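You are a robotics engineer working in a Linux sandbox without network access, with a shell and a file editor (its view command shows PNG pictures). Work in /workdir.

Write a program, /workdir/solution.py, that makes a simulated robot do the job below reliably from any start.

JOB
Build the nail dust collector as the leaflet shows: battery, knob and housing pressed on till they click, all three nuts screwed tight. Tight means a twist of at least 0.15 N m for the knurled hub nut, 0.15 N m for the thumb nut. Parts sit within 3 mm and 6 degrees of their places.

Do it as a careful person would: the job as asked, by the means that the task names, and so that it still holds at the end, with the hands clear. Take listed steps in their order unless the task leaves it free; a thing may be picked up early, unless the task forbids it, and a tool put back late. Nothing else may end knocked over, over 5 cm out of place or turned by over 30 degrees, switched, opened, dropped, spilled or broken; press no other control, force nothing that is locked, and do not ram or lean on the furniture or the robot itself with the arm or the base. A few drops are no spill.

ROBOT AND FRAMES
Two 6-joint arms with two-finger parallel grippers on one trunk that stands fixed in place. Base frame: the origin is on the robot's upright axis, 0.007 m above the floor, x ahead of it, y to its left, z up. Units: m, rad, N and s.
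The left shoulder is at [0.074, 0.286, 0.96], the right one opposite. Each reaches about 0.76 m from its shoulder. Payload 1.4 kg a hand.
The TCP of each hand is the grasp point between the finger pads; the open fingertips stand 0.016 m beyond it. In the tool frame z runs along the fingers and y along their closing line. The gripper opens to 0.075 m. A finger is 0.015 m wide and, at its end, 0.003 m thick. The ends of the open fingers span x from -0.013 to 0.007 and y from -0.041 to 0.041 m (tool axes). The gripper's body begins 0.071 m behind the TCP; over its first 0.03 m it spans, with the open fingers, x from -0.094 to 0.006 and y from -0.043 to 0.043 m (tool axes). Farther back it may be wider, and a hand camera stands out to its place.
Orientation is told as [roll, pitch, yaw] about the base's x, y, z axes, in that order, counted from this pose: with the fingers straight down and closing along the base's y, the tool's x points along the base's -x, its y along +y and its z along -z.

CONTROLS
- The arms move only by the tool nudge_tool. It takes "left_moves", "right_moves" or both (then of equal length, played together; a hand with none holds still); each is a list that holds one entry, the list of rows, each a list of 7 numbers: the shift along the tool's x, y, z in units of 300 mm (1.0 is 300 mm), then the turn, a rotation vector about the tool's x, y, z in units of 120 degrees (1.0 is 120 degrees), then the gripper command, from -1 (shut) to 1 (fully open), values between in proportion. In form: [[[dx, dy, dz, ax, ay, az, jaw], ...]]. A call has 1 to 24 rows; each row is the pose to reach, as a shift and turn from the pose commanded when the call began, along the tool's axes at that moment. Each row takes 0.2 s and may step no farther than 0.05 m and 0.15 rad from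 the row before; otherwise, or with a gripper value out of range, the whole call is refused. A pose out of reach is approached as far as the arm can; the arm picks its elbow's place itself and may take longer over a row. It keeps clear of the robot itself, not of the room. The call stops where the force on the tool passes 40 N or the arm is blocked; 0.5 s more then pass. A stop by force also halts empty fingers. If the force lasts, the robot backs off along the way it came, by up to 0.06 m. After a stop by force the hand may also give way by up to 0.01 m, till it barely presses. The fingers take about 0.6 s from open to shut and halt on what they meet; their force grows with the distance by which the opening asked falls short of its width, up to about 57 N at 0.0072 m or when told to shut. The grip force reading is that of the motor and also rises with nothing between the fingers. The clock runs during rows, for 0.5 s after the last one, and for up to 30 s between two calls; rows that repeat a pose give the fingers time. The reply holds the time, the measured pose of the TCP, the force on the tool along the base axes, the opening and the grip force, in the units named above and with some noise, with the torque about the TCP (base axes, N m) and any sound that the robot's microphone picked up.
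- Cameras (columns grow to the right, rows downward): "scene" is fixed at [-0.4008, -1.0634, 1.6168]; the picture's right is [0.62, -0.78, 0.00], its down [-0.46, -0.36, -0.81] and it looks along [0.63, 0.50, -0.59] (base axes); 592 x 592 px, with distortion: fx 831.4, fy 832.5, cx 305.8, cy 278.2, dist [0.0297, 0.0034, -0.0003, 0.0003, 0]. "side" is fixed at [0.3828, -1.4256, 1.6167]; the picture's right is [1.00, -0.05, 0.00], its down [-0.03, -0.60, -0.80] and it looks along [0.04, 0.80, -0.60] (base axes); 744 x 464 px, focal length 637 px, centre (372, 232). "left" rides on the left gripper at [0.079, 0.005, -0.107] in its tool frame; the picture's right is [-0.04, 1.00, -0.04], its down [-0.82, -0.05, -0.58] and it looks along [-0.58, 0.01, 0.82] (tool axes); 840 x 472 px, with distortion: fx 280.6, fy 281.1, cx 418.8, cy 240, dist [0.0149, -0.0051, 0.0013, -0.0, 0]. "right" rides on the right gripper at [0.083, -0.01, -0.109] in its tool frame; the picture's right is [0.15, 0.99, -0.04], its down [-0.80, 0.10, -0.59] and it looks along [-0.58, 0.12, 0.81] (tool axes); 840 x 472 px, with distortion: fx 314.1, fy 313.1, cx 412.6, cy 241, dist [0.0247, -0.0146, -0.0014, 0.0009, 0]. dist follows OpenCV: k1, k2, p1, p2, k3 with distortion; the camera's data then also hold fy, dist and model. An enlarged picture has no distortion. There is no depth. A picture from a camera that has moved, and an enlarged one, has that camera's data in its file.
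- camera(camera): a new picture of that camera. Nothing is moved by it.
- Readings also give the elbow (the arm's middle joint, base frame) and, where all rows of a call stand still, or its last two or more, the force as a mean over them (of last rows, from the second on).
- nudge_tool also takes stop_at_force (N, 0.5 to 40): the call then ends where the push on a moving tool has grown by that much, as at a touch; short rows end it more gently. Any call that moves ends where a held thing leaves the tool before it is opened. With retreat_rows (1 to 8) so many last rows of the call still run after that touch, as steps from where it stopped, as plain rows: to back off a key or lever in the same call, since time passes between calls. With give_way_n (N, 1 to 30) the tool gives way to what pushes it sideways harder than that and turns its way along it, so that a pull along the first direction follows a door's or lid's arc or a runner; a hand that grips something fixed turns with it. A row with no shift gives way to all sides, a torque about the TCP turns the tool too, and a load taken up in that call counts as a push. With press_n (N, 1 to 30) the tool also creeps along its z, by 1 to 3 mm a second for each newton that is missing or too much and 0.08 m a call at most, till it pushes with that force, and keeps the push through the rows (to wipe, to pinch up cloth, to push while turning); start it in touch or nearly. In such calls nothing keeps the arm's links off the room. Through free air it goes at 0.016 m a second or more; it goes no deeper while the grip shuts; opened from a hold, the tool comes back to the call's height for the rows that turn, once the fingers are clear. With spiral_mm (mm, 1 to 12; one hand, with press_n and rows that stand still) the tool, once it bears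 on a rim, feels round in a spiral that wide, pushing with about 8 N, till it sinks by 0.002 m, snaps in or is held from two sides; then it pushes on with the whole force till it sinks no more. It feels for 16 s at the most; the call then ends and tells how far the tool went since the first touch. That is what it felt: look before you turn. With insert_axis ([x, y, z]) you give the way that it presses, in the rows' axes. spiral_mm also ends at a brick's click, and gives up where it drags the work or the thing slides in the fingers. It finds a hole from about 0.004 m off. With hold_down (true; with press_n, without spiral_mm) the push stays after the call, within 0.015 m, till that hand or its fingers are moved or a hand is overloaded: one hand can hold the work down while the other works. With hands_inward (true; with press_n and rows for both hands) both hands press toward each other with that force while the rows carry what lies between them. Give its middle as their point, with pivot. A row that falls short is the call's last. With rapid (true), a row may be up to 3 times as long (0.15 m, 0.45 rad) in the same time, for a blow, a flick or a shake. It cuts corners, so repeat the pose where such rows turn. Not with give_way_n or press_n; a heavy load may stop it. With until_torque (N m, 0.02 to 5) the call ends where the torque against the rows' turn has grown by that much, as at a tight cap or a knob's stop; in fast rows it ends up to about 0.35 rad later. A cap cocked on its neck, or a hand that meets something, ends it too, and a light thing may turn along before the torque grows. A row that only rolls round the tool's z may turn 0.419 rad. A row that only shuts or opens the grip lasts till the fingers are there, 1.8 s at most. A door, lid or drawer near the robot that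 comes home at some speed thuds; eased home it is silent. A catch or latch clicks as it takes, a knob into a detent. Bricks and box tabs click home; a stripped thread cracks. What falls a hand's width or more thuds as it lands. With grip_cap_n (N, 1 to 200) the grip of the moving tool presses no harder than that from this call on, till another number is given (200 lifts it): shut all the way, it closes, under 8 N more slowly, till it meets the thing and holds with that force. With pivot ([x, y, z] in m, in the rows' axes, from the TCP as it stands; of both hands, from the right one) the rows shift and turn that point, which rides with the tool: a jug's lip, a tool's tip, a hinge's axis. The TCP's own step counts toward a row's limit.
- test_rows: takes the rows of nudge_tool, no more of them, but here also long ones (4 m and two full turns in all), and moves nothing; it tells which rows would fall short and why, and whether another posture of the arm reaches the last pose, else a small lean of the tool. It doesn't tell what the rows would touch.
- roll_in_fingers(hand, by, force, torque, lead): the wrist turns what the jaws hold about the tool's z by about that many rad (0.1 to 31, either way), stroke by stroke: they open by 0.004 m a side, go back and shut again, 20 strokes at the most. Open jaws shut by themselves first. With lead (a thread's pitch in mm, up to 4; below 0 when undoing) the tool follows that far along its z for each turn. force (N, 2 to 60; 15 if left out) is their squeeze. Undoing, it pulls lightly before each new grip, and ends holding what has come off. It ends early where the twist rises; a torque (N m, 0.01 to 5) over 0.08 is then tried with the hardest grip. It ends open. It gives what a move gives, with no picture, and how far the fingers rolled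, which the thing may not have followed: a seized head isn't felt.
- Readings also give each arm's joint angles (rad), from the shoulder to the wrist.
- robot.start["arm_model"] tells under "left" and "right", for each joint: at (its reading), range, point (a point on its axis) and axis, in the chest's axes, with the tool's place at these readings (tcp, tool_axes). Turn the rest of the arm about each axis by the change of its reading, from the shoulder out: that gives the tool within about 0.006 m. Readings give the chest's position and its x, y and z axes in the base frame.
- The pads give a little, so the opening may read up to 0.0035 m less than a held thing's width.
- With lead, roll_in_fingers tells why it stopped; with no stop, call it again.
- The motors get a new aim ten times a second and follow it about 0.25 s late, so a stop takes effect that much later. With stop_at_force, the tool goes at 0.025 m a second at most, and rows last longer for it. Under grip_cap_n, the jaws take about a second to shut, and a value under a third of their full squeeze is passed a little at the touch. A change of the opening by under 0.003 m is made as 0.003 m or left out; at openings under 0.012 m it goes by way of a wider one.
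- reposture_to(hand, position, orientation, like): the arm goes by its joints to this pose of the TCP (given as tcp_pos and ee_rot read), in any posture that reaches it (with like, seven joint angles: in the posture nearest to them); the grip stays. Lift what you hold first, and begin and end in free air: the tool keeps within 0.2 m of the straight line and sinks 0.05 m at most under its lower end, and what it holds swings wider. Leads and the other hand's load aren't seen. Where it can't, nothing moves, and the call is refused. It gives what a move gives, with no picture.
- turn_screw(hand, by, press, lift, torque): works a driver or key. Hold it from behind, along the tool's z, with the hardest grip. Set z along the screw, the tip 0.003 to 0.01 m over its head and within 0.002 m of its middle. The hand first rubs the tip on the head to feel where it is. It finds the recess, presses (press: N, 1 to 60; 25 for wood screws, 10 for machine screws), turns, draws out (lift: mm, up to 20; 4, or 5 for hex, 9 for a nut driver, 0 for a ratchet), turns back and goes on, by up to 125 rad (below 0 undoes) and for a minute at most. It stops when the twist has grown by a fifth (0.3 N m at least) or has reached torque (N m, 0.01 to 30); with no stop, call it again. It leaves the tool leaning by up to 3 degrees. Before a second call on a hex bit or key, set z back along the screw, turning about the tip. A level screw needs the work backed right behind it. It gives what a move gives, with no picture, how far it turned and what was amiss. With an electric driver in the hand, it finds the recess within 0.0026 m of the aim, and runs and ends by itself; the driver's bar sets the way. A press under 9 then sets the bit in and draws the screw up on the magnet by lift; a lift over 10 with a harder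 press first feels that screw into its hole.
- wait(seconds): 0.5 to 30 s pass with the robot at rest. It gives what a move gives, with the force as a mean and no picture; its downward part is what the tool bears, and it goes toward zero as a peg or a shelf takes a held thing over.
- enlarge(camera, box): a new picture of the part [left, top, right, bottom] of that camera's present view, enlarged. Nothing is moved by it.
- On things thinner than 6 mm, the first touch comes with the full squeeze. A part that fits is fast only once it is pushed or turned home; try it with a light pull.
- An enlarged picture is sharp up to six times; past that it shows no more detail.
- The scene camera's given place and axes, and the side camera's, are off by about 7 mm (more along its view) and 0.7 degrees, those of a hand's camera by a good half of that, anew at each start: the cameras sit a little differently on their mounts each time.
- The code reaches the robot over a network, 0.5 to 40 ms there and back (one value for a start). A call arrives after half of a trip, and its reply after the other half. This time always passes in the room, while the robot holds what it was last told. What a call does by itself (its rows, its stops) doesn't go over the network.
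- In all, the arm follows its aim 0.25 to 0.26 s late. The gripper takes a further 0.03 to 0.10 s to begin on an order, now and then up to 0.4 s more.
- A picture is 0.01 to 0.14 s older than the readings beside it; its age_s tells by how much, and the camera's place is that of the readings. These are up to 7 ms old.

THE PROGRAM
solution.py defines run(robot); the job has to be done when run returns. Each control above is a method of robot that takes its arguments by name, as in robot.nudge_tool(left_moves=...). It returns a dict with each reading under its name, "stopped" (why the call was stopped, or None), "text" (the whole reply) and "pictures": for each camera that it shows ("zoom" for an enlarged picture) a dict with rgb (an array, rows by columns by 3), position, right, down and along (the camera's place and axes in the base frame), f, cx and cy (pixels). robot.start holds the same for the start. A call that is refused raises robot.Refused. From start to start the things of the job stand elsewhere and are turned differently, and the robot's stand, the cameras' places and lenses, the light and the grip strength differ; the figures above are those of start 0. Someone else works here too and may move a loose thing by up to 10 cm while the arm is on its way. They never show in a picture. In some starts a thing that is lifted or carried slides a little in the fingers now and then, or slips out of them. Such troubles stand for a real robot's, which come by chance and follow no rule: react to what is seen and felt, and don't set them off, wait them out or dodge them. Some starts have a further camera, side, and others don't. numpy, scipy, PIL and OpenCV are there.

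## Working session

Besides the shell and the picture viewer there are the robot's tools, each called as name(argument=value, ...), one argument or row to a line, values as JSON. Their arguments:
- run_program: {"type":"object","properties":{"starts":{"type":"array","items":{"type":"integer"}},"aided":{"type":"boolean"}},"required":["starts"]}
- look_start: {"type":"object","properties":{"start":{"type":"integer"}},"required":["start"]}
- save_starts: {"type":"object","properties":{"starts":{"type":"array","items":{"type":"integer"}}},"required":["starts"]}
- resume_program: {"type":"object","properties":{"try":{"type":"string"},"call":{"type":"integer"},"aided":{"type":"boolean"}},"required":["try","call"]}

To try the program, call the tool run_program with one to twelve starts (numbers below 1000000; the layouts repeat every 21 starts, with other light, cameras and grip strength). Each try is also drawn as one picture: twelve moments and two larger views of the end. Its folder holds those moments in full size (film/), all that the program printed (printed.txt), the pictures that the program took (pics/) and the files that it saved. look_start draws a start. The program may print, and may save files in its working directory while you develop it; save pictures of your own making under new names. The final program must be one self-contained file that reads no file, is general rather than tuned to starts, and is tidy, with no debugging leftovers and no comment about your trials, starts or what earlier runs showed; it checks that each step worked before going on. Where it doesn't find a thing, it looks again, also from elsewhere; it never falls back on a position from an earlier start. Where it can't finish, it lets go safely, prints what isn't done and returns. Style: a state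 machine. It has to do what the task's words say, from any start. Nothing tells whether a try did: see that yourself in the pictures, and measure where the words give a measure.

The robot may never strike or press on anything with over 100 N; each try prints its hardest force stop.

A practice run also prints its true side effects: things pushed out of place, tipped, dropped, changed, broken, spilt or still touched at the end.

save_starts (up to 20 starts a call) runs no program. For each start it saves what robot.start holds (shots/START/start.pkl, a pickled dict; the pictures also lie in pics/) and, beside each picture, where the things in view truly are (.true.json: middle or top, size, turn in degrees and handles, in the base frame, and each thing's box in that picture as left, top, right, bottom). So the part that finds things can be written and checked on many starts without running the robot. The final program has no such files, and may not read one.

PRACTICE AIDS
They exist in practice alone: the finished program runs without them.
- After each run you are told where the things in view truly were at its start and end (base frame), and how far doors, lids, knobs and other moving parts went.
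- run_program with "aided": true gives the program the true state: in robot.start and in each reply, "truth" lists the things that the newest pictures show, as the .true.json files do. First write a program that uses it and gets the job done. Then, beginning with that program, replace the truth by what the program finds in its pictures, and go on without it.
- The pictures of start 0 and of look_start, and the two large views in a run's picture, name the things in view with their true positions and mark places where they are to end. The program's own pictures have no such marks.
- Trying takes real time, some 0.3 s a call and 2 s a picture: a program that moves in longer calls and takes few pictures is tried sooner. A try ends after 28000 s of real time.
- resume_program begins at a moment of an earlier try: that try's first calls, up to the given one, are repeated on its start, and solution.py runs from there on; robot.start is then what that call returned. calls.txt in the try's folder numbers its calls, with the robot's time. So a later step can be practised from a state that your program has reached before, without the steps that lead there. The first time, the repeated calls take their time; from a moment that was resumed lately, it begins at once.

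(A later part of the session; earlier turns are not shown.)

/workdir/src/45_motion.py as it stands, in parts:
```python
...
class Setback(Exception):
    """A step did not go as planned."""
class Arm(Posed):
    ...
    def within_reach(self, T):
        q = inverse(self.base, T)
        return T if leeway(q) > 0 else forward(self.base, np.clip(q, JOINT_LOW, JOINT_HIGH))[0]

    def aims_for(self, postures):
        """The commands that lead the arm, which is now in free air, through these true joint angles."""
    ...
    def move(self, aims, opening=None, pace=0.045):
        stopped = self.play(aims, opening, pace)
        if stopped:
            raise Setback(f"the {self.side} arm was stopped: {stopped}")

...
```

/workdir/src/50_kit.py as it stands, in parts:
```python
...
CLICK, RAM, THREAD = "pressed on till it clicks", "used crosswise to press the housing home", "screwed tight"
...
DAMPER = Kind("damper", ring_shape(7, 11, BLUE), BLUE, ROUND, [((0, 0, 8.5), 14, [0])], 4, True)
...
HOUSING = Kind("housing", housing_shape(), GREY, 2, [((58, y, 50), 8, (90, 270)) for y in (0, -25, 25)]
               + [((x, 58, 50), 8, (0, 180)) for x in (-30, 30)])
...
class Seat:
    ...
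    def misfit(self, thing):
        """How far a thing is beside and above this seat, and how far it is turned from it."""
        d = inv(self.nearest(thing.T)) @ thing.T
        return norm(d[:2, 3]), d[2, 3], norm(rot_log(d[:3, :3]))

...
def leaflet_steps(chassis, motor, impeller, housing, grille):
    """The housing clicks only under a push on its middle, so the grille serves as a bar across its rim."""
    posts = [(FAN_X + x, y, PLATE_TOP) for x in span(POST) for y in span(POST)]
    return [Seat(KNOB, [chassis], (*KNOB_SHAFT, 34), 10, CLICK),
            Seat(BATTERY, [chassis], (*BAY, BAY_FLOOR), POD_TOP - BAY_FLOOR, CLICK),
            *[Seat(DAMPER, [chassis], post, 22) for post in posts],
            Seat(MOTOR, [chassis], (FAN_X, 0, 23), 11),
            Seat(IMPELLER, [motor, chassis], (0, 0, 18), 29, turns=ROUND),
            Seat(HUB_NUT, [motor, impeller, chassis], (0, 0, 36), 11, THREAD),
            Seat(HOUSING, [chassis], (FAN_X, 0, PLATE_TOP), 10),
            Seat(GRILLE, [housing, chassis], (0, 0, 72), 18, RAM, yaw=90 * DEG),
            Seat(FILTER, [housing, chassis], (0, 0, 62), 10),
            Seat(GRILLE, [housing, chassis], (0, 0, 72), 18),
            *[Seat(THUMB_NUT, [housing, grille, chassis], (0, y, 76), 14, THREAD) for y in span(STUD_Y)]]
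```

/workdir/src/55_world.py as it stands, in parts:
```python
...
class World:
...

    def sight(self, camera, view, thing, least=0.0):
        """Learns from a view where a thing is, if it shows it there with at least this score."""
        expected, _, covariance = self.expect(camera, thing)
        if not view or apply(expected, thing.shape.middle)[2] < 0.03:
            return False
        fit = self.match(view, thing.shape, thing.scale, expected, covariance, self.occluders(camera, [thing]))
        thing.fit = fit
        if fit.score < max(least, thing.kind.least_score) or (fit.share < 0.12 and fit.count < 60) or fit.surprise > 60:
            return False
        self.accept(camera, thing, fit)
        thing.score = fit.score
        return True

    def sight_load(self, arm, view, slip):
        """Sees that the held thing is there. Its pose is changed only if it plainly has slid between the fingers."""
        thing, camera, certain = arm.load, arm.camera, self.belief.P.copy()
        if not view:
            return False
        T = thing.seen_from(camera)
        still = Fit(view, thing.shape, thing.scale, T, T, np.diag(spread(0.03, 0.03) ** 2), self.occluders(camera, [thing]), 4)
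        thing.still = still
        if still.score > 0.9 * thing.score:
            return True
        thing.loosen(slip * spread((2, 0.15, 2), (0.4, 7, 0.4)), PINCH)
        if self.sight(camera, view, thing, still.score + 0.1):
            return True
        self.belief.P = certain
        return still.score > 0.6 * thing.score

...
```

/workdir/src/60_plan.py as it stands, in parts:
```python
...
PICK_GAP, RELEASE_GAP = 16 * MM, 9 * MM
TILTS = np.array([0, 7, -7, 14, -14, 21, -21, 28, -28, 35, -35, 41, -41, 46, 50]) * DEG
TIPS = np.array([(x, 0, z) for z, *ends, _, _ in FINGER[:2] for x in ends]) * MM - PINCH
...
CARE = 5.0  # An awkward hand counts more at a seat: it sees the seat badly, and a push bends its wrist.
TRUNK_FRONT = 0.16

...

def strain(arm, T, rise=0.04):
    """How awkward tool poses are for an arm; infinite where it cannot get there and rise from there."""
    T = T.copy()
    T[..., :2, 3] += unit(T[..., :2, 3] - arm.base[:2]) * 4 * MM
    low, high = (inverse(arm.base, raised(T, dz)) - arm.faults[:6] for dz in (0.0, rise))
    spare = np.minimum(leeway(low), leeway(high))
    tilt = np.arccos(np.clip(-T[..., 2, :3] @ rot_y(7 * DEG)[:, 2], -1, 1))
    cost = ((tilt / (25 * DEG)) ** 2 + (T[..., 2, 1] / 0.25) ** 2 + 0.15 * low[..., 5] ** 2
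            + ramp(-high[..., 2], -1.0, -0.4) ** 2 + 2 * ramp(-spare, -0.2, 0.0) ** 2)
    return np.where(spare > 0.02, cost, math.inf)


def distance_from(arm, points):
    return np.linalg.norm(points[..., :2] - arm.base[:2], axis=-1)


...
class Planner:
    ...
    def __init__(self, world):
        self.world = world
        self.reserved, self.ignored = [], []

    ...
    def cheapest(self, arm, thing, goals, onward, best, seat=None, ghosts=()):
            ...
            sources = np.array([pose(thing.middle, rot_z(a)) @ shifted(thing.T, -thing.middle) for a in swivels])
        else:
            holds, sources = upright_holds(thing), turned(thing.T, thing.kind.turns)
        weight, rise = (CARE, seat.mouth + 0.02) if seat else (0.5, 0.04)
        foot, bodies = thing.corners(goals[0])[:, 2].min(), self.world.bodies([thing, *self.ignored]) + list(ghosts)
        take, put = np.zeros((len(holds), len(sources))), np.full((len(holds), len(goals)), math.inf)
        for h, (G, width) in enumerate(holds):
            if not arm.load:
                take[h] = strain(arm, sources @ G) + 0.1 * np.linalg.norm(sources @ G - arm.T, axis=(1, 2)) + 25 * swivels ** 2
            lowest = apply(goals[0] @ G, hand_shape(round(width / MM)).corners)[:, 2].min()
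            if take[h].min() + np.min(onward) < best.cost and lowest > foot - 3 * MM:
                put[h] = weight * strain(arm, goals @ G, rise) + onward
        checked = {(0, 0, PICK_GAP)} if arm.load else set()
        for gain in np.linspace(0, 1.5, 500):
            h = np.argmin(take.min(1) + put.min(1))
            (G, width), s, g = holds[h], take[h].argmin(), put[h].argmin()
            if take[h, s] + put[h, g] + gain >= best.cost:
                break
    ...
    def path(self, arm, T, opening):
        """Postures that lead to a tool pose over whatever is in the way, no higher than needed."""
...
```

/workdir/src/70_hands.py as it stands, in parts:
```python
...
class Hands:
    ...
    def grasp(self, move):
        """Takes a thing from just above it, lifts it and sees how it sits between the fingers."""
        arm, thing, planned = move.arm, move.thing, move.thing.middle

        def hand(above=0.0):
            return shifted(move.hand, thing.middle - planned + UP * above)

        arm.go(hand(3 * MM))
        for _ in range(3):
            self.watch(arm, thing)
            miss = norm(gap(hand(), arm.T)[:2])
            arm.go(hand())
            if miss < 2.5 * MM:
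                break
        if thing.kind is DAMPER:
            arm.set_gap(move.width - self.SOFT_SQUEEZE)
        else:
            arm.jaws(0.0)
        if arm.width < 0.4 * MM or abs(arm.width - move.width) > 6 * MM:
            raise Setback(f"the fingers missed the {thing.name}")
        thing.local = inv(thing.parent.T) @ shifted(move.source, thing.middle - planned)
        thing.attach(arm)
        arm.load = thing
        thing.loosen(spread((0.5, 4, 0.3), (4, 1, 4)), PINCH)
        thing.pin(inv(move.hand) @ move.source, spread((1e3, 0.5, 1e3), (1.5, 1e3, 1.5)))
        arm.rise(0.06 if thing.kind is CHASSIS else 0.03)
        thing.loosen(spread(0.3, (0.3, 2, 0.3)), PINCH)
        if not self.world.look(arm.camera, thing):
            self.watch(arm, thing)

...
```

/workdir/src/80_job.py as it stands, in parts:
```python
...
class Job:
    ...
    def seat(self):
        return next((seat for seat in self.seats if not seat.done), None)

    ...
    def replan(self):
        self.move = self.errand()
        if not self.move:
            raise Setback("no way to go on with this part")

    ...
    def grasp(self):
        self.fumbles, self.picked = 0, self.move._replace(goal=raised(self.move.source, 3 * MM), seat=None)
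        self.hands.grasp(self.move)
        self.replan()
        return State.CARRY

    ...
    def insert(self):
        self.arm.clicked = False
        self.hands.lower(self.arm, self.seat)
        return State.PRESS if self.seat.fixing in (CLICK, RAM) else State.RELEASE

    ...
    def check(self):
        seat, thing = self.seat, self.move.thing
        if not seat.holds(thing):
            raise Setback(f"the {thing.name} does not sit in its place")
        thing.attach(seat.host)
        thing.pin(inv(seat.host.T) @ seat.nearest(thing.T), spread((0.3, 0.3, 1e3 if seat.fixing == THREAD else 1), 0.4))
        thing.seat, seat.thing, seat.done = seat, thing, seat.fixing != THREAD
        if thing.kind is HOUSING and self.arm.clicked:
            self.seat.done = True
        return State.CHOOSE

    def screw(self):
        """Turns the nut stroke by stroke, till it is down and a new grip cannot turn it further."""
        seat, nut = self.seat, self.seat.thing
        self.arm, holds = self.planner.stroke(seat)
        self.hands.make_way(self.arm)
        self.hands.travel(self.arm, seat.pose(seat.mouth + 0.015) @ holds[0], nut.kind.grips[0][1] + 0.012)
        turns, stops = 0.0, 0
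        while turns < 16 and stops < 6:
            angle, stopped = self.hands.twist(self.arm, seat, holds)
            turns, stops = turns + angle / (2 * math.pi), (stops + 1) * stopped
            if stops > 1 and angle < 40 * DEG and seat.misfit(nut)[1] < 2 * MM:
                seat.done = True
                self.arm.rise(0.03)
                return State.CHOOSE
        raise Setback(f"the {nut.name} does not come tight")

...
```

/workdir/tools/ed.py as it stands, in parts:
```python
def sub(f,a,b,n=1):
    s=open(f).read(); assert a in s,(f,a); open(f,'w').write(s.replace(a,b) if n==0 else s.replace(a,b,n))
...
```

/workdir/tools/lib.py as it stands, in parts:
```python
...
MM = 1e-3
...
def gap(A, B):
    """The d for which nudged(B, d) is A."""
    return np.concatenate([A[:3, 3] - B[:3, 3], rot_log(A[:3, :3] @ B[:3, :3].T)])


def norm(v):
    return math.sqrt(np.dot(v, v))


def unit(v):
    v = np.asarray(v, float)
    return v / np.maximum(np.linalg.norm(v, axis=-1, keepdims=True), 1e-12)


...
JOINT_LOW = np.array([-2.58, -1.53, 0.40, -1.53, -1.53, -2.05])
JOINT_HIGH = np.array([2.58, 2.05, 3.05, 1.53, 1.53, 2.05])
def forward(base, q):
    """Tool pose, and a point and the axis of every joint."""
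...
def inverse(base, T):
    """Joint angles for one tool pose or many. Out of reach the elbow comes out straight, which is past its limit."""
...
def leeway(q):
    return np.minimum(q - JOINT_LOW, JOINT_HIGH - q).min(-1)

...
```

```bash
cd /workdir && cat > /tmp/e1.py <<'EOF'
import sys
sys.path.insert(0,'tools')
from ed import *
sub('src/45_motion.py','''        q = inverse(self.base, T)
        return T if leeway(q) > 0 else forward(self.base, np.clip(q, JOINT_LOW, JOINT_HIGH))[0]
''','''        q = inverse(self.base, T)
        bent = q + max(0.0, JOINT_LOW[2] - q[2]) * np.array([0, -0.49, 1, -0.51, 0, 0])
        return T if leeway(q) > 0 else forward(self.base, np.clip(bent, JOINT_LOW, JOINT_HIGH))[0]
''')
sub('src/60_plan.py','''def strain(arm, T, rise=0.04):
    """How awkward tool poses are for an arm; infinite where it cannot get there and rise from there."""
    T = T.copy()
    T[..., :2, 3] += unit(T[..., :2, 3] - arm.base[:2]) * 4 * MM
''','''def strain(arm, T, rise=0.04, beyond=8 * MM):
    """How awkward tool poses are for an arm; infinite where it cannot reach so far beyond them and rise from there."""
    T = T.copy()
    T[..., :2, 3] += unit(T[..., :2, 3] - arm.base[:2]) * beyond
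''')
sub('src/60_plan.py','''                take[h] = strain(arm, sources @ G) + 0.1 * np.linalg.norm(sources @ G - arm.T, axis=(1, 2)) + 25 * swivels ** 2
''','''                take[h] = strain(arm, sources @ G, beyond=MM) + 0.1 * unlikeness(sources @ G, arm.T) + 25 * swivels ** 2
                take[h] += sum(3 * (unlikeness(sources @ G, failed, 10) < 0.4) for failed in self.failed_grips)
''')
sub('src/60_plan.py','''def distance_from(arm, points):''','''def unlikeness(poses, T, per_metre=1.0):
    return np.linalg.norm((poses - T) * (1, 1, 1, per_metre), axis=(1, 2))


def distance_from(arm, points):''')
sub('src/60_plan.py','self.reserved, self.ignored = [], []','self.reserved, self.ignored, self.failed_grips = [], [], []')
sub('src/60_plan.py','35, -35, 41, -41, 46, 50])','35, -35, 41, -41, 44, 46, 48, 50])')
sub('src/60_plan.py','TRUNK_FRONT = 0.16','TRUNK_FRONT = 0.172')
sub('src/50_kit.py','(0, y, 76), 14, THREAD)','(0, y, 77), 13, THREAD)')
sub('src/80_job.py','seat.misfit(nut)[1] < 2 * MM','seat.misfit(nut)[1] < 3.5 * MM')
sub('src/55_world.py','''    def sight(self, camera, view, thing, least=0.0):
        """Learns from a view where a thing is, if it shows it there with at least this score."""''','''    def sight(self, camera, view, thing, rival=-math.inf):
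        """Learns from a view where a thing is. The more that surprises, the more plainly it has to beat a rival score."""''')
sub('src/55_world.py','''        if fit.score < max(least, thing.kind.least_score) or (fit.share < 0.12 and fit.count < 60) or fit.surprise > 60:
''','''        least = max(rival + 0.08 + 0.015 * fit.surprise, thing.kind.least_score)
        if fit.score < least or (fit.share < 0.12 and fit.count < 60) or fit.surprise > 60:
''')
sub('src/55_world.py','still.score + 0.1)','still.score)')
sub('src/70_hands.py','''                break
        if thing.kind is DAMPER:
            arm.set_gap''','''                break
        if norm(gap(hand(), arm.T)[:3]) > 5 * MM:
            raise Setback(f"the hand did not get to the {thing.name}")
        if thing.kind is DAMPER:
            arm.set_gap''')
sub('src/80_job.py','''        self.hands.grasp(self.move)
        self.replan()''','''        self.planner.failed_grips.append(self.move.hand)
        self.hands.grasp(self.move)
        self.planner.failed_grips.clear()
        self.replan()''')
sub('src/80_job.py','''        if thing.kind is HOUSING and self.arm.clicked:
            self.seat.done = True
''','')
EOF
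python /tmp/e1.py && cat src/30_vision.py | sed -n 60,224p
```

```text
        self.blurred = {}

    def project(self, points):
        return points[..., :2] / np.maximum(points[..., 2:], 1e-3) * self.f + self.centre

    def ray(self, uv):
        return np.append((np.asarray(uv) - self.centre) / self.f, 1.0)

    def contains(self, uv, border=3):
        return np.all((uv > border) & (uv < self.size - 1 - border), -1)

    def colours(self, uv, blur):
        blur = round(blur, 1)
        if blur not in self.blurred:
            self.blurred[blur] = cv2.GaussianBlur(self.rgb, (0, 0), blur)
        return cv2.remap(self.blurred[blur], uv.astype(np.float32), None, cv2.INTER_LINEAR,
                         borderMode=cv2.BORDER_REPLICATE)


class Outline:
    """The edge points of a shape that a view shows. T and the others' poses are in the camera's frame."""

    def __init__(self, view, shape, scale, T, others=(), most=400, clip=True):
        eye = inv(T)[:3, 3] / scale
        points, across, material, shown = shape.outline(eye)
        self.share = 1 / max(shown.sum(), 1)
        seen = apply(T, points * scale)
        shown &= seen[:, 2] > 0.03
        if clip:
            shown &= view.contains(view.project(seen))
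        index = np.flatnonzero(shown)[:3 * most]
        self.share *= shown.sum() / max(len(index), 1)
        points, across, material = points[index], across[index], material[index]
        reach = np.linalg.norm(points - eye, axis=1)
        hidden, behind = np.zeros(len(index), bool), None
        for side in (-0.3 * MM, 0.5 * MM):
            probe = points + across * side
            hits, materials = [shape.hits(eye, probe)], [shape.materials]
            solid = np.flatnonzero(shape.owner[index] >= 0)
            hits[0][shape.owner[index][solid], solid] = np.inf
            probe = apply(T, probe * scale)
            for other, other_scale, other_T in others:
                middle = apply(other_T, other.middle * other_scale)
                if len(index) and np.linalg.norm(np.cross(unit(probe), middle), axis=1).min() < other.extent * other_scale:
                    back = inv(other_T)
                    hits.append(other.hits(back[:3, 3] / other_scale, apply(back, probe) / other_scale))
                    materials.append(other.materials)
            hits = np.vstack(hits)
            nearest = (hits.min(0) - 1) * reach
            hidden |= nearest < np.where(shape.owner[index] < 0, -3 * MM, -1.2 * MM)
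            behind = np.where(np.isfinite(nearest), np.concatenate(materials)[hits.argmin(0)], -1)
        material = np.where(behind == material, CREASE, material)
        self.share *= np.sum(~hidden)
        keep = np.flatnonzero(~hidden & (shape.creases | (material != CREASE)))[:most]
        self.index, self.points, self.material = index[keep], points[keep] * scale, material[keep]
        self.weight = np.where(self.material == CREASE, 0.4, np.where(self.material == STEEL, 0.6, 1.0))
        self.uv = view.project(apply(T, self.points))
        along = view.project(apply(T, self.points + shape.tangent[self.index] * 1e-4)) - self.uv
        out = view.project(apply(T, self.points + across[keep] * 1e-4)) - self.uv
        normal = unit(along[:, ::-1] * (1, -1))
        self.normal = normal * np.sign(np.sum(normal * out, 1) + 1e-12)[:, None]


def edge_candidates(view, outline, step, count, depth):
    """Along each point's normal, the four best edges: their distances in pixels and their responses."""
    n = outline.normal
    uv = outline.uv[:, None] + n[:, None] * (np.arange(-count - depth, count + depth + 1) * step)[None, :, None]
    sideways = (n[:, ::-1] * (1, -1))[:, None] * step * 1.7
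    colours = sum(view.colours(uv + sideways * k, 0.8 * step) for k in (-1, 0, 1)) / 3
    slope = contrast(colours[:, :-2], colours[:, 2:])[:, depth - 2:depth + 2 * count + 1]
    before, here, after = slope[:, :-2], slope[:, 1:-1], slope[:, 2:]
    response = np.zeros_like(here)
    for material in np.unique(outline.material):
        rows = outline.material == material
        response[rows] = edge_response(colours[rows, :-2 * depth], colours[rows, 2 * depth:], material, 1.5 * here[rows])
    response *= (here >= before) & (here > after)
    place = np.arange(-count, count + 1) + np.clip((after - before) / (4 * here - 2 * (before + after) + 1e-6), -1, 1)
    best = np.argsort(-response, 1)[:, :4]
    return np.take_along_axis(place, best, 1) * step, np.take_along_axis(response, best, 1)


def edge_jacobian(view, outline, T):
    """How the points move along their normals as T is nudged."""
    arm = outline.points @ T[:3, :3].T
    p = arm + T[:3, 3]
    n = outline.normal
    g = np.column_stack([n, -np.sum(n * p[:, :2], 1) / p[:, 2]]) * (view.f / p[:, 2:])
    return np.hstack([g, np.cross(arm, g)]), np.sum((view.project(p) - outline.uv) * n, 1)


class Fit:
    """A shape's pose in the camera's frame, drawn to the picture's edges from a start within reach pixels."""

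    def __init__(self, view, shape, scale, start, expected, covariance, others=(), reach=12.0):
        self.T, self.score, self.share, self.count = start, 0.0, 0.0, 0
        firmness = np.linalg.inv(covariance)
        reaches = [reach / 2.5 ** k for k in range(4) if reach / 2.5 ** k > 5.5] + [5.0, 4.0]
        for reach in reaches:
            outline = Outline(view, shape, scale, self.T, others, 500 if reach < 4.5 else 250)
            if len(outline.uv) < 20:
                return
            step = max(1.0, round(reach / 10))
            depth = min(4, max(2, round(1.2 * MM * view.f / norm(self.T[:3, 3]) / step)))
            places, responses = edge_candidates(view, outline, step, int(reach / step) + 1, depth)
            for sigma in np.geomspace(reach / 2.5, reach / 5, 5):
                J, moved = edge_jacobian(view, outline, self.T)
                misses = places - moved[:, None]
                odds = responses ** 2 * np.exp(-0.5 * (misses / sigma) ** 2)
                total = odds.sum(1)
                miss = np.sum(odds * misses, 1) / (total + 1e-9)
                weight = outline.weight * total / (total + 0.1) / sigma ** 2 * min(1.0, 80 / len(miss))
                self.information, pull = J.T @ (J * weight[:, None]), J.T @ (weight * miss)
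                change = np.linalg.solve(self.information + firmness, pull + firmness @ gap(expected, self.T))
                self.T, self.pull = nudged(self.T, change), pull - self.information @ change
        slack = max(1.2, 0.25 * MM * view.f / norm(self.T[:3, 3]))
        self.matched = np.max(responses * np.exp(-0.5 * (misses / slack) ** 2), 1)
        self.score = float(np.average(self.matched, weights=outline.weight))
        self.outline, self.share, self.count = outline, outline.share, len(miss)


def search(view, shape, scale, poses, radius, others=(), best=3, cells=70):
    """Slides the outline of each pose over the picture by up to radius (m). Gives the best (score, pose, reach)."""
    outlines = [(T, Outline(view, shape, scale, T, others, 110, clip=False)) for T in poses]
    outlines = [(T, o) for T, o in outlines if len(o.uv) > 15]
    if not outlines:
        return []
    middle = apply(poses[0], shape.middle * scale)
    per_metre = view.f / max(middle[2], 0.05)
    step = max(1.0, min(2 * shape.extent / 24, max(2 * shape.extent / cells, 0.8 * MM)) * per_metre)
    span = int(radius * per_metre / step) + 1
    every = np.vstack([o.uv for _, o in outlines]).clip(-0.5 * view.size, 1.5 * view.size)
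    origin = every.min(0) - (span + 1) * step
    width, height = ((every.max(0) - origin) / step).astype(int) + span + 3
    grid = origin + np.stack(np.meshgrid(np.arange(width), np.arange(height)), -1) * step
    inside = view.contains(grid, 0)
    maps = {}

    def response_map(material, direction):
        if (material, direction) not in maps:
            n = rot_z(direction * math.pi / 8)[:2, 0] * step
            a, b, c, d = (view.colours(grid + k, 0.6 * step) for k in (-1.2 * n, 1.2 * n, n[::-1] * (1, -1), n[::-1] * (-1, 1)))
            across, along = contrast(a, b), contrast(c, d)
            response = edge_response(a, b, material, across) * across ** 2 / (across ** 2 + 5 * along ** 2 + 20)
            maps[material, direction] = np.where(inside, response, np.float32(0.2))
        return maps[material, direction]

    found = []
    for T, outline in outlines:
        cell = np.rint((outline.uv.clip(-0.5 * view.size, 1.5 * view.size) - origin) / step).astype(int) - span
        directions = np.rint(np.arctan2(outline.normal[:, 1], outline.normal[:, 0]) * 8 / math.pi).astype(int) % 16
        total = np.zeros((2 * span + 1, 2 * span + 1), np.float32)
        for (u, v), direction, material, weight in zip(cell.tolist(), directions.tolist(), outline.material.tolist(),
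                                                       (outline.weight / outline.weight.sum()).tolist()):
            total += weight * response_map(material, direction)[v:v + 2 * span + 1, u:u + 2 * span + 1]
        peaks = np.argwhere(total == cv2.dilate(total, np.ones((5, 5), np.uint8)))
        centre = apply(T, shape.middle * scale)
        for v, u in peaks[np.argsort(-total[peaks[:, 0], peaks[:, 1]])[:best]]:
            to = view.ray(view.project(centre) + (np.array([u, v]) - span) * step) * centre[2]
            found.append((float(total[v, u]), shifted(T, to - centre), 3.0 * step + 3))
    distinct = []
    for item in sorted(found, key=lambda item: -item[0]):
        gaps = (gap(item[1], other[1]) for other in distinct)
        if len(distinct) < best and all(norm(d[:3]) * per_metre > 3 * step or norm(d[3:]) > 15 * DEG for d in gaps):
            distinct.append(item)
    return distinct
```

```bash
cd /workdir && cat /tmp/dm.py; cat tools/tr.py; cat exp/dev.py; python /tmp/dm.py 021 | cut -c1-200 | head -80
```

```text
import glob,re,collections,sys
import numpy as np
for f in sorted(glob.glob('/workdir/runs/0[12][0-9]_start*/my.txt')):
    if f<'/workdir/runs/'+sys.argv[1] : continue
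    st=None; out=None
    for l in open(f):
        m=re.search(r'scale ([\d.]+)',l)
        if m: sc=float(m[1])
        m=re.search(r'STATE carry damper damper (\w+) cost ([\d.]+) seat r [\d.]+ tilt (\d+) w (\d+)',l)
        if m: head=f'{f[14:17]}_{f[23:26]} {l.split()[0][1:]:>4} {m[1][0]} t{m[3]:>2} s{sc:.2f}'
        if 'STATE' in l:
            if out is not None: print(head,'OK ' if 'release' in l else 'BAD',' '.join(out))
            out=[] if 'insert damper' in l else None; prev=None
        if out is not None and '    fit [' in l:
            v=[float(x) for x in l.split('fit [')[1].split(']')[0].split()]; v[2]/=sc; F=float(l.split('F [')[1].split(']')[0].split()[2])
            if prev and prev[2]>19.6>=v[2]: out.append('| (%.1f,%.1f)>(%.1f,%.1f)'%(*prev[:2],*v[:2]))
            if v[2]<=19.6: out.append('%.0f/%.0f'%(v[2],F))
            prev=v
"""tr.py RUN_START first last : true damper offsets from the nearest post"""
import sys; sys.path.insert(0,'/workdir/tools')
from lib import *; import rlog
r,s=sys.argv[1].split('_'); L=rlog.load(f'{r}_start{s}'); np.set_printoptions(precision=1,suppress=True)
ch=None
for n,(name,kw,rep) in enumerate(L):
    T=rep.get('truth') or []
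    for t in T:
        if 'chassis' in t['name']: ch=t
    if not int(sys.argv[2])<=n<=int(sys.argv[3]): continue
    sc=ch['size'][0]/.2; C=pose([*ch['centre'][:2],ch['foot_top_z'][0]],rot_z(ch['yaw']*DEG))
    for t in T:
        if 'damper' in t['name']:
            p=apply(inv(C),np.array(t['centre']))
            d=min((p-np.array((FAN_X+x,y,PLATE_TOP+5.5))*MM*sc for x in span(POST) for y in span(POST)),key=lambda d:norm(d[:2]))
            if norm(d[:2])<.02: print(n,name[:5],C[:3,:3]@d*1e3,t['tilt'],rep.get('right_contact_force',''),rep.get('right_gripper_width',''))
print(ch)

import pickle, sys, traceback, os, time as _time
np.set_printoptions(precision=1, suppress=True, linewidth=220)
START = int(os.getcwd().split('start')[-1].split('_')[0]) if 'start' in os.getcwd() else 0
class Recorder:
    def __init__(s, robot):
        s._r = robot; s.start = robot.start; s.Refused = robot.Refused; s.truth = robot.start.get('truth')
        s._f = open('log.pkl', 'wb'); s._save('start', {}, robot.start); s.n = 0; s.real = 0; s.pics = 0; s.t = 0; s.last = robot.start
        global REC, OUT, FITS; REC = s; OUT = open('my.txt', 'w'); FITS = open('fits.pkl', 'wb')
    def _save(s, name, kw, r):
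        d = dict(r); d['pictures'] = {k: {a: b for a, b in v.items() if a != 'rgb'} for k, v in r['pictures'].items()}
        pickle.dump((name, kw, d), s._f); s._f.flush()
    def __getattr__(s, name):
        def f(**kw):
            if os.path.exists('/workdir/STOP') or _time.time() - T0 > LIMIT: say('TIMEOUT'); raise Quit
            t = _time.time(); s.n += 1
            r = getattr(s._r, name)(**kw); s.real += _time.time() - t; s._save(name, kw, r); s.pics += len(r['pictures'])
            if r.get('truth'): s.truth = r['truth']
            if 'time' in r:
                s.t = r['time']; s.last = r
                extra = {k: v for k, v in r.items() if k not in s.start and k != 'truth' and not any(x in k for x in ('mean force', 'joints allow', 'stops so', 'stopped'))}
                h = 'left' if 'left_moves' in kw else 'right'; rows = kw.get(h + '_moves', [[]])[0]
                say('     mv', h[0], len(rows), 'F', r[h + '_contact_force'], 'M', r[h + '_ft_torque'], 'w', round(r[h + '_gripper_width'] * 1e3, 1), r[h + '_grip_force'], 'z', r[h + '_tcp_pos'][2])
                if r['stopped'] or extra: say('   CALL', name, '|', r['stopped'], extra)
            return r
        return f
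class Quit(BaseException): pass
T0 = _time.time(); LIMIT = 9000
def say(*a):
    print(f'[{REC.n} p{REC.pics} {REC.t:.0f}s]', *a, file=OUT, flush=True)
TRUE = {'collector chassis': CHASSIS, 'fan housing': HOUSING, 'pleated filter': FILTER, 'top grille': GRILLE, 'fan motor': MOTOR, 'impeller': IMPELLER, 'battery pack': BATTERY, 'speed knob': KNOB, 'fan damper': DAMPER, 'knurled hub nut': HUB_NUT, 'thumb nut': THUMB_NUT}
def truth_of(thing):
    c = [t for t in (REC.truth or []) if TRUE.get(t['name']) is thing.kind]
    return min(c, key=lambda t: norm(np.array(t['centre']) - thing.middle)) if c else None
def err(thing):
    t = truth_of(thing)
    return f"err {(thing.middle - t['centre']) * 1e3} tilt {lean(thing.T) / DEG:.0f}/{t['tilt']}" if t else f'tilt {lean(thing.T) / DEG:.0f}'
def wrapm(cls, name):
    def deco(g):
        f = getattr(cls, name); setattr(cls, name, lambda self, *a, **k: g(f, self, *a, **k))
    return deco
@wrapm(World, 'sight')
def _(f, self, camera, view, thing, *a):
    thing.fit = None; ref = camera.parent or camera; before = thing.seen_from(ref); ok = f(self, camera, view, thing, *a); F = thing.fit
    if F:
        say('    sight', camera.name[0], thing.name, 'ok' if ok else 'NO', '%.2f sh %.2f su %.0f' % (F.score, F.share, F.surprise), gap(thing.seen_from(ref), before) * 1e3, err(thing))
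        pickle.dump((REC.pics, thing.name, thing.scale, F.T, F.score, ok), FITS); FITS.flush()
    return ok
@wrapm(World, 'sight_load')
def _(f, self, arm, view, slip):
    ok = f(self, arm, view, slip); t = arm.load; say('    held', t.name, 'ok' if ok else 'NO', '%.2f/%.2f' % (t.still.score, t.score), err(t))
    pickle.dump((REC.pics, t.name, t.scale, t.seen_from(arm.camera), t.still.score, ok), FITS); return ok
@wrapm(Scout, 'examine')
def _(f, self, camera, thing, place, *a, **k):
    ok = f(self, camera, thing, place, *a, **k); F = self.fit
    say('    exam', camera.name, thing.name, 'ok' if ok else 'NO', F and '%.2f sh %.2f' % (F.score, F.share), place * 1e3, err(thing) if ok else '')
    if F: pickle.dump((REC.pics, thing.name, thing.scale, F.T, F.score, ok), FITS); FITS.flush()
    return ok
@wrapm(Hands, 'watch')
def _(f, self, arm, thing, landmarks=(), **k):
    f(self, arm, thing, landmarks, **k)
    if landmarks and JOB.seat:
        d = inv(JOB.seat.nearest(thing.T)) @ thing.T; say('   fit', gap(thing.T, JOB.seat.nearest(thing.T)) * 1e3, 'lag', gap(arm.aim, arm.reading)[:3] * 1e3, 'F', arm.force)
def _state(name):
    @wrapm(Job, name)
    def _(f, self):
        m = self.move; s = self.seat
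        say('STATE', name, s and s.kind.name, *([m.thing.name, m.arm.side, 'cost %.1f' % m.cost, 'seat' if m.seat else m.goal[:2, 3] * 1e3, 'r %.2f' % distance_from(m.arm, m.thing.middle), 'tilt %.0f' % (math.acos(-m.hand[2, 2].clip(-1, 1)) / DEG), 'w %.0f' % (m.width * 1e3)] if name in ('approach', 'carry') else []),
            *(['scale %.3f cpu %.0f real %.0f' % (self.world.belief.scale, _time.process_time(), _time.time() - T0)] if name in ('choose', 'finish') else []))
        try: return f(self)
        except Setback as e: say('SETBACK', name, e); raise
        except Exception: say('SETBACK BUG', traceback.format_exc()); raise
for _s in State:
    if _s.name != 'END': _state(_s.name.lower())
def run(robot):
    global JOB
    JOB = Job(Recorder(robot))
    JOB.MOST_SETBACKS = 5
    try: JOB.run()
    except Quit: print('quit')
    say('END', sum(s.done for s in JOB.seats), len(JOB.seats))
SKIP, UPTO = 0, 15
@wrapm(Job, 'survey')
def _(f, self):
    r = f(self)
    for s in self.seats[:SKIP]: s.done = True
    return r
@wrapm(Job, 'choose')
def _(f, self):
    if UPTO < 15 and all(s.done for s in self.seats[:UPTO]): raise Quit
    return f(self)
021_149  166 r t 7 s0.96 OK  | (-0.3,0.4)>(0.4,0.6) 18/1 16/0 14/1
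021_149  196 r t13 s0.96 OK  | (-0.1,-0.0)>(1.1,-0.1) 20/-0 18/1 15/1 13/-0
021_149  230 r t 8 s0.96 OK  | (-0.4,0.6)>(1.0,0.1) 18/0 15/1 13/1
021_149  256 r t13 s0.95 OK  | (0.8,1.2)>(0.7,1.2) 19/4 | (-0.1,-0.5)>(1.2,-0.5) 18/-0 16/0 13/-0
021_150  192 l t14 s0.94 OK  | (0.4,-0.3)>(-0.1,-0.2) 17/-0 13/0
021_150  222 l t26 s0.95 OK  | (-0.9,0.9)>(-0.4,0.6) 18/1 15/-0 12/0
021_150  257 l t20 s0.95 OK  | (-0.3,0.9)>(0.6,-0.5) 19/0 16/1 13/0
021_154  222 r t 7 s0.93 OK  | (1.0,-0.1)>(0.1,-0.3) 19/0 17/1 12/-1
021_154  256 r t14 s0.93 OK  | (-0.3,0.2)>(0.2,0.4) 20/6 | (-0.8,0.0)>(0.5,0.4) 19/0 16/1 14/0
021_154  317 r t14 s0.93 OK  | (0.4,0.6)>(0.8,0.2) 17/0 14/1
021_154  366 r t14 s0.93 OK  | (0.8,-0.0)>(0.6,-0.2) 19/-1 15/-0 13/1
021_155  172 r t 7 s1.01 OK  | (0.7,1.0)>(-0.1,0.0) 17/1 13/0
021_155  198 r t 8 s1.01 OK  | (0.6,1.0)>(1.1,-0.6) 19/1 16/-0 14/1
021_155  234 r t 7 s1.01 OK  | (0.1,0.2)>(0.4,0.5) 19/1 16/0 14/1
021_155  260 r t 8 s1.01 OK  | (-0.0,0.7)>(0.3,-0.2) 19/1 15/1 13/0
021_156  174 l t20 s0.93 BAD | (0.8,0.1)>(0.8,0.1) 19/4 | (-0.5,-0.5)>(0.2,-1.1) 19/3 18/5 19/0 | (0.1,-0.6)>(0.8,-1.3) 18/2 18/4 | (1.1,0.5)>(1.5,0.4) 18/2 18/-0 | (-2.8,0.3)>(-1.9,-0.3) 18/3 17/2 19
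021_156  269 r t13 s0.93 OK  | (-1.0,0.8)>(-0.8,1.0) 19/4 | (1.5,-0.4)>(1.0,0.1) 18/0 15/1 13/1
021_156  316 r t27 s0.93 OK  | (0.5,0.3)>(0.8,0.7) 17/-0 13/-1
021_156  345 l t27 s0.93 BAD | (0.8,-0.2)>(-0.4,0.8) 18/2 18/2 17/3 18/0 | (0.9,0.8)>(0.3,1.2) 18/-0 17/3 17/3 16/4 17/0 -1/2
021_156  403 r t14 s0.93 BAD | (0.8,0.5)>(0.0,0.3) 19/3 18/4 18/0 | (-0.0,-0.0)>(-0.2,-0.1) 19/1
021_156  426 r t 9 s0.93 BAD | (0.3,0.6)>(-0.5,0.0) 18/2 17/3 17/7 18/-1 | (-0.3,0.4)>(-0.2,0.3) 18/3 18/5 | (0.4,-0.9)>(0.4,-0.9) 18/2 18/6 19/-1 | (1.5,0.5)>(0.6,-0.0) 18/0 18/4 | (-2.6,-0.5)>(-2.6,
021_156  556 r t13 s0.93 BAD | (1.5,0.6)>(-0.3,0.1) 19/2 18/2 17/4 20/-1 | (-0.5,-0.3)>(0.2,-0.8) 20/0 17/3 17/8 | (0.3,0.2)>(0.0,0.1) 18/-0 17/6 19/-1 | (1.1,1.4)>(0.7,1.3) 18/0 17/4 | (-2.0,-0.2)>(-
021_156  672 r t12 s0.93 BAD | (-0.8,0.5)>(-0.1,0.3) 19/1 17/6 19/-0 | (1.0,0.5)>(0.2,0.1) 19/1 17/2 17/8 18/-1 | (0.8,0.1)>(0.3,-0.2) 19/-1 17/2 17/9 19/-1 | (1.7,0.6)>(1.1,1.0) 18/1 17/6 18/-1 | (-2
021_158  199 r t 7 s0.99 OK  | (0.3,0.2)>(0.1,0.0) 17/0 14/-0
021_158  230 l t20 s0.99 OK  | (1.2,-0.0)>(0.6,0.5) 18/-0 16/1 13/1
021_158  262 l t26 s0.99 OK  | (-0.1,0.4)>(0.7,-0.3) 19/2 18/1 14/-0
021_158  327 r t21 s0.99 BAD 
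021_158  333 r t 5 s0.99 BAD | (0.1,0.3)>(0.1,0.3) 19/2 19/4 | (0.7,0.3)>(0.1,0.1) 19/3
021_158  382 r t14 s0.99 OK  | (0.4,-1.4)>(1.0,-0.5) 16/1 15/0
021_161  151 r t27 s1.01 OK  | (-0.1,1.3)>(0.3,1.0) 19/1 17/0 15/0 13/1
021_161  185 r t34 s1.01 BAD | (-0.5,0.2)>(1.8,1.0) 19/1
021_161  220 r t32 s1.01 BAD | (-0.4,-0.4)>(-0.2,-0.3) 19/2 19/3 18/1 | (0.6,0.1)>(-28.0,-7.7) 5/0 4/0 3/2 3/0 7/-0 6/-1 4/4
021_161  286 r t27 s1.01 BAD | (-0.1,0.8)>(1.1,1.2) 19/4 | (0.7,0.9)>(0.5,-0.0) 19/3 19/3 18/3 | (1.6,0.4)>(-14.4,-3.9) 2/3
021_161  339 r t35 s1.01 OK  | (1.3,0.7)>(0.9,0.8) 18/-0 16/1 14/1
021_161  399 r t15 s1.01 OK  | (0.9,0.1)>(1.8,0.2) 18/0 15/-0 13/0
021_161  460 r t27 s1.01 OK  | (0.6,0.1)>(0.7,0.1) 19/0 17/0 15/1
021_162  161 l t 7 s0.97 OK  | (0.0,0.1)>(0.2,0.1) 18/1 15/-0 13/0
021_162  195 l t21 s0.97 OK  | (0.8,0.1)>(1.0,-0.1) 17/0 15/1 12/-1
021_164  187 r t14 s0.95 OK  | (0.0,-0.3)>(0.4,0.2) 19/0 15/0 11/-0
021_164  254 r t20 s0.95 OK  | (1.9,-0.6)>(0.6,0.2) 19/0 18/-0 16/1 12/0
021_164  313 r t 7 s0.95 OK  | (-1.5,-0.7)>(-0.3,-0.3) 19/0 19/3 14/0
021_164  365 r t14 s0.95 OK  | (1.8,-1.1)>(2.2,-0.3) 19/-0 16/1 12/0
021_167  152 r t 7 s1.00 OK  | (0.5,0.8)>(0.2,0.7) 19/0 16/-0 14/0
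021_167  207 r t21 s1.00 OK  | (0.1,0.1)>(0.6,0.3) 19/1 16/1 14/-1
021_167  258 r t 7 s1.00 BAD | (-0.2,0.1)>(1.2,-1.0) 19/1 19/7 19/-0 | (1.4,1.1)>(-0.8,0.6) 19/1 18/5 19/0 | (0.7,-0.6)>(0.7,-0.5) 18/2 18/8 18/1 | (0.4,0.8)>(0.2,0.7) 18/1 18/4 19/-1 | (-2.3,0.2)>(-2
021_167  372 r t 9 s1.01 OK  | (0.3,0.3)>(-0.1,-0.4) 19/1 18/6 19/-1 | (-0.3,0.6)>(-0.5,0.5) 18/3 18/7 | (-0.1,-0.9)>(-0.1,-0.9) 18/3 17/6 18/-1 | (1.3,0.7)>(1.6,0.8) 17/0 15/1
021_167  493 r t20 s1.01 OK  | (0.5,-0.4)>(0.9,-0.3) 17/-0 15/-0 14/0
```

```bash
cd /workdir && python - <<'EOF'
import sys
sys.path.insert(0,'tools')
from ed import *
sub('src/80_job.py','''seat, thing, seat.fixing != THREAD
''','''seat, thing, seat.fixing != THREAD
        if thing.kind is HOUSING and self.arm.clicked:
            self.seat.done = True
''')
EOF
./b exp/dev.py; grep -n "def pin" -A12 src/20_shape.py; cat tools/rlog.py; ls runs | tr '\n' ' '; ./lg 021_167 258 285 | cut -c1-170
```

```text
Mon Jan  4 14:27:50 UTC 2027
76:    def pin(self, x, y, z):
77-        self.cylinder(x, y, (z[0], z[1] - 2), 3, STEEL, edges="z")
78-        self.cylinder(x, y, (z[1] - 2, z[1]), 3, STEEL, 1.7, edges="t")
79-
80-    def hole(self, x, y, z, radius, facing=1, material=HOLE):
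81-        self._rim((x, y, z), radius, facing, np.array([1.0, 0, 0]), material, owner=-1)
82-
83-    def border(self, a, b, facing, outward, material):
84-        """A line on a face where a colour ends."""
85-        self._edge(a, b, facing, outward, 0.0, material, owner=-1)
86-
87-    def patch(self, x, y, z, material, place=np.eye(4)):
88-        """A rectangle drawn on a face that looks along z."""
import pickle,glob,cv2,numpy as np,os
def load(d):
    """list of (name,kw,reply); picture dicts get 'file' and the last readings as 'read'."""
    if not os.path.isdir(d): d='/workdir/runs/'+d
    L=[];f=open(d+'/log.pkl','rb')
    while 1:
        try:L.append(pickle.load(f))
        except Exception:break
    files=[x for x in sorted(glob.glob(d+'/pics/*.png'),key=lambda x:int(os.path.basename(x).split('_')[0]))]
    first=[x for x in files if os.path.basename(x).startswith('000_')]; files=[x for x in files if x not in first]
    n=sum(len(r['pictures']) for _,_,r in L[1:])
    files=files[max(0,len(files)-n):]
    k=0;last=L[0][2]
    for i,(n,kw,r) in enumerate(L):
        if 'time' in r: last=r
        for c,p in r['pictures'].items():
            if i==0: p['file']=d+f'/pics/000_{c}.png'; p['cam']=c
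            else: p['file']=files[k] if k<len(files) else None;k+=1; p['cam']=kw.get('camera',c)
            p['read']=last; p['i']=i
    return L
def pic(L,i): return list(L[i][2]['pictures'].values())[0]
def byname(d):
    D={}
    for l in open('/workdir/runs/'+d+('/my.txt' if os.path.exists('/workdir/runs/'+d+'/my.txt') else '/printed.txt')):
        w=l.split('[')[0].split()
        if w and w[0].isdigit(): D.setdefault(' '.join(w[1:]) if '[' in l else w[1],[]).append(int(w[0]))
    return D
013_start105 013_start106 013_start107 013_start108 013_start109 013_start110 013_start111 013_start112 013_start113 013_start118 013_start122 014_start114 014_start115 014_start116 014_start117 014_start119 014_start120 014_start121 014_start123 014_start124 014_start125 017_start128 017_start139 018_start128 018_start130 018_start132 018_start139 019_start1013 019_start1016 019_start128 019_start130 019_start132 019_start139 020_start127 020_start129 020_start133 020_start136 020_start140 020_start144 021_start149 021_start150 021_start154 021_start155 021_start156 021_start157 021_start158 021_start161 021_start162 021_start164 021_start165 021_start167 258 p116  sight r damper ok 0.64 sh 0.61 su 11 [-0.8 0.2 -0.2 -0.8 12.5 0.] err [6. 7.5 -2.3] tilt 1/0 
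258 p116  STATE carry damper damper right cost 1.1 seat r 0.37 tilt 7 w 12 
259 p116  mv r 6 F [-1.8 -0.2 0.1] w 11.8 7.4 z 0.815 
259 p116  STATE insert damper 
260 p117  sight r chassis ok 0.66 sh 0.45 su 0 [-0.2 0.5 -0. -0.2 -0.9 0.] err [5.6 9.5 -0.7] tilt 0/0 
260 p117  sight r damper ok 0.61 sh 0.61 su 5 [-0.1 -0.1 -0.1 -0.8 22.6 -0.] err [6.6 8.8 -2.6] tilt 1/1 
260 p117  held damper ok 0.47/0.61 err [6.6 8.8 -2.6] tilt 1/1 
260 p117  fit [0.6 -0.4 42.5 -10.8 15.9 0.1] lag [0.1 0. -0.4] F [-1.8 -0.2 0.1] 
261 p117  mv r 4 F [1.6 0.7 -0.8] w 11.8 7.8 z 0.7963 
262 p118  sight r chassis ok 0.64 sh 0.39 su 2 [-0.4 -1. -0.2 1.6 -2.5 2.9] err [5.5 9.3 -0.7] tilt 0/0 
262 p118  sight r damper ok 0.61 sh 0.61 su 3 [-0.1 -0.1 0.1 0.8 2.4 -0.] err [6.8 8.6 -2.1] tilt 1/1 
262 p118  held damper ok 0.49/0.61 err [6.8 8.6 -2.1] tilt 1/1 
262 p118  fit [-1.9 0.5 23.9 -0.2 8.6 -0.] lag [1.8 0.4 0.7] F [1.6 0.7 -0.8] 
263 p118  mv r 3 F [-0.6 -0.4 0.3] w 11.8 7.9 z 0.7985 
264 p119  sight r chassis ok 0.64 sh 0.40 su 1 [0.4 -0.8 0.1 0.7 0.1 1.3] err [5.3 9.1 -0.6] tilt 0/0 
264 p119  sight r damper ok 0.60 sh 0.61 su 2 [-0.1 -0. 0.2 -0.1 -1. -0.2] err [6.5 8.7 -2.2] tilt 0/1 
264 p119  held damper ok 0.49/0.60 err [6.5 8.7 -2.2] tilt 0/1 
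264 p119  fit [0.9 0.9 25.8 1.2 3.1 -0.] lag [0.7 0.4 -0.4] F [-0.6 -0.4 0.3] 
265 p119  mv r 3 F [0.2 0.4 0.2] w 11.8 8.0 z 0.7982 
266 p120  sight r chassis ok 0.63 sh 0.42 su 0 [0.1 -0.1 0. 0.4 -0.3 0.2] err [5.3 9.1 -0.6] tilt 0/0 
266 p120  sight r damper ok 0.59 sh 0.61 su 1 [-0.1 0. 0.2 -0.3 1.6 -0.] err [6.7 8.8 -2.6] tilt 1/1 
266 p120  held damper ok 0.47/0.59 err [6.7 8.8 -2.6] tilt 1/1 
266 p120  fit [1.1 1. 25.4 0.3 4.5 0.] lag [0.1 -0.2 -0.6] F [0.2 0.4 0.2] 
267 p120  mv r 3 F [2.6 1.1 0.5] w 11.8 7.7 z 0.7962 
268 p121  sight r chassis ok 0.58 sh 0.39 su 2 [0.4 -0.1 -0.2 0.7 0.6 -2.3] err [5. 9.1 -0.5] tilt 0/0 
268 p121  sight r damper NO 0.61 sh 0.61 su 1 [0. 0. 0. 0. 0. 0.] err [7.4 8.9 -2.7] tilt 0/2 
268 p121  held damper ok 0.52/0.59 err [7.4 8.9 -2.7] tilt 0/2 
268 p121  fit [0.1 0.2 23.2 3.7 0.2 -0.] lag [1.1 -0.1 1.2] F [2.6 1.1 0.5] 
269 p121  mv r 3 F [1.6 1.0 0.2] w 11.8 8.2 z 0.7938 
270 p122  sight r chassis ok 0.56 sh 0.38 su 1 [0.3 0. -0.2 1. 0.4 -0.4] err [4.8 9.2 -0.4] tilt 0/0 
270 p122  sight r damper NO 0.60 sh 0.61 su 1 [0. 0. 0. 0. 0. 0.] err [7.9 8.9 -3.1] tilt 0/2 
270 p122  held damper ok 0.50/0.59 err [7.9 8.9 -3.1] tilt 0/2 
270 p122  fit [-0.2 0.1 20.7 4.7 -0.5 -0.] lag [1.7 -0.1 0.5] F [1.6 1. 0.2] 
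271 p122  mv r 4 F [-2.5 0.8 1.4] w 11.8 8.1 z 0.7921 
272 p123  sight r chassis ok 0.57 sh 0.38 su 2 [-0.2 1.6 0.2 -1.2 -0.1 -4.1] err [4.7 9.5 -0.4] tilt 0/0 
272 p123  sight r damper NO 0.62 sh 0.61 su 1 [0. 0. 0. 0. 0. 0.] err [7.2 9.2 -2.6] tilt 0/2 
272 p123  held damper ok 0.53/0.59 err [7.2 9.2 -2.6] tilt 0/2 
272 p123  fit [1.2 -1. 19.2 -2.6 -3.1 0.] lag [0.8 -0.7 -0.8] F [-2.5 0.8 1.4] 
273 p123  mv r 4 F [0.9 0.6 7.0] w 11.8 7.1 z 0.7915 
274 p124  sight r chassis ok 0.57 sh 0.37 su 1 [0.7 -0. 0.5 1.2 2.1 -1.8] err [4.7 9.6 -0.5] tilt 0/0 
274 p124  held damper ok 0.55/0.59 err [7.6 10.2 -2.9] tilt 0/2 
274 p124  fit [1.6 -1.1 18.9 -0.7 -4.8 -0.] lag [0.3 0.2 -3.] F [0.9 0.6 7.] 
275 p124  mv r 1 F [0.7 0.4 -0.1] w 11.8 8.0 z 0.7924 
276 p125  sight r chassis ok 0.57 sh 0.38 su 1 [-0.9 0.2 -0.6 0.9 -2.7 -1.] err [4.6 9.6 -0.4] tilt 0/0 
276 p125  held damper ok 0.55/0.59 err [7.6 10.1 -2.5] tilt 0/2 
276 p125  fit [0.7 -1.3 19.3 -1.1 -1.5 0.] lag [0.5 -0. 0.9] F [0.7 0.4 -0.1] 
277 p125  mv r 3 F [1.0 0.0 -0.8] w 11.8 7.6 z 0.7971 
278 p126  sight r chassis ok 0.57 sh 0.41 su 1 [-0.5 0.6 -0.1 -0. -1.3 -1.2] err [4.6 9.9 -0.4] tilt 0/0 
278 p126  sight r damper NO 0.62 sh 0.61 su 1 [0. 0. 0. 0. 0. 0.] err [7.2 9.9 -2.9] tilt 0/2 
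278 p126  held damper ok 0.53/0.59 err [7.2 9.9 -2.9] tilt 0/2 
278 p126  fit [0.4 -0.7 23.9 -1.8 0.3 0.] lag [0.1 0.3 2.] F [1. 0. -0.8] 
279 p126  mv r 4 F [1.4 0.3 -0.4] w 11.8 7.6 z 0.7963 
280 p127  sight r chassis ok 0.58 sh 0.36 su 1 [0.4 -0.8 -0. 2.2 0.4 1.6] err [4.3 9.7 -0.4] tilt 0/0 
280 p127  sight r damper ok 0.61 sh 0.61 su 1 [-0.3 -0. 0.2 -0.9 -3.1 0.2] err [7. 9.4 -2.9] tilt 0/2 
280 p127  held damper ok 0.51/0.61 err [7. 9.4 -2.9] tilt 0/2 
280 p127  fit [1.4 1.1 22.9 6.4 -1. -0.] lag [-0.7 -0.1 -0.1] F [1.4 0.3 -0.4] 
281 p127  mv r 4 F [-0.3 0.1 0.8] w 11.8 7.5 z 0.7927 
282 p128  sight r chassis ok 0.54 sh 0.37 su 0 [0.1 0.4 0. 0.9 0.5 -0.5] err [4.2 9.9 -0.4] tilt 0/0 
282 p128  sight r damper NO 0.62 sh 0.61 su 1 [0. 0. 0. 0. 0. 0.] err [7.8 10.2 -3.6] tilt 1/2 
282 p128  held damper ok 0.54/0.61 err [7.8 10.2 -3.6] tilt 1/2 
282 p128  fit [-0.8 0.6 19.2 6.1 1.7 -0.] lag [1. -0.4 0.6] F [-0.3 0.1 0.8] 
283 p128  mv r 4 F [1.2 0.3 5.1] w 11.8 7.9 z 0.7918 
284 p129  sight r chassis ok 0.55 sh 0.37 su 2 [0.7 0.7 0.1 1.6 2.2 -1.6] err [4. 10.1 -0.4] tilt 0/0 
284 p129  held damper ok 0.56/0.61 err [8. 9.8 -3.2] tilt 0/2 
284 p129  fit [0.7 -0.1 18.5 1.7 -4.4 -0.] lag [0.9 -0.6 -1.6] F [1.2 0.3 5.1] 
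285 p129  mv r 1 F [-0.1 0.1 0.2] w 11.8 7.4 z 0.7923 
```

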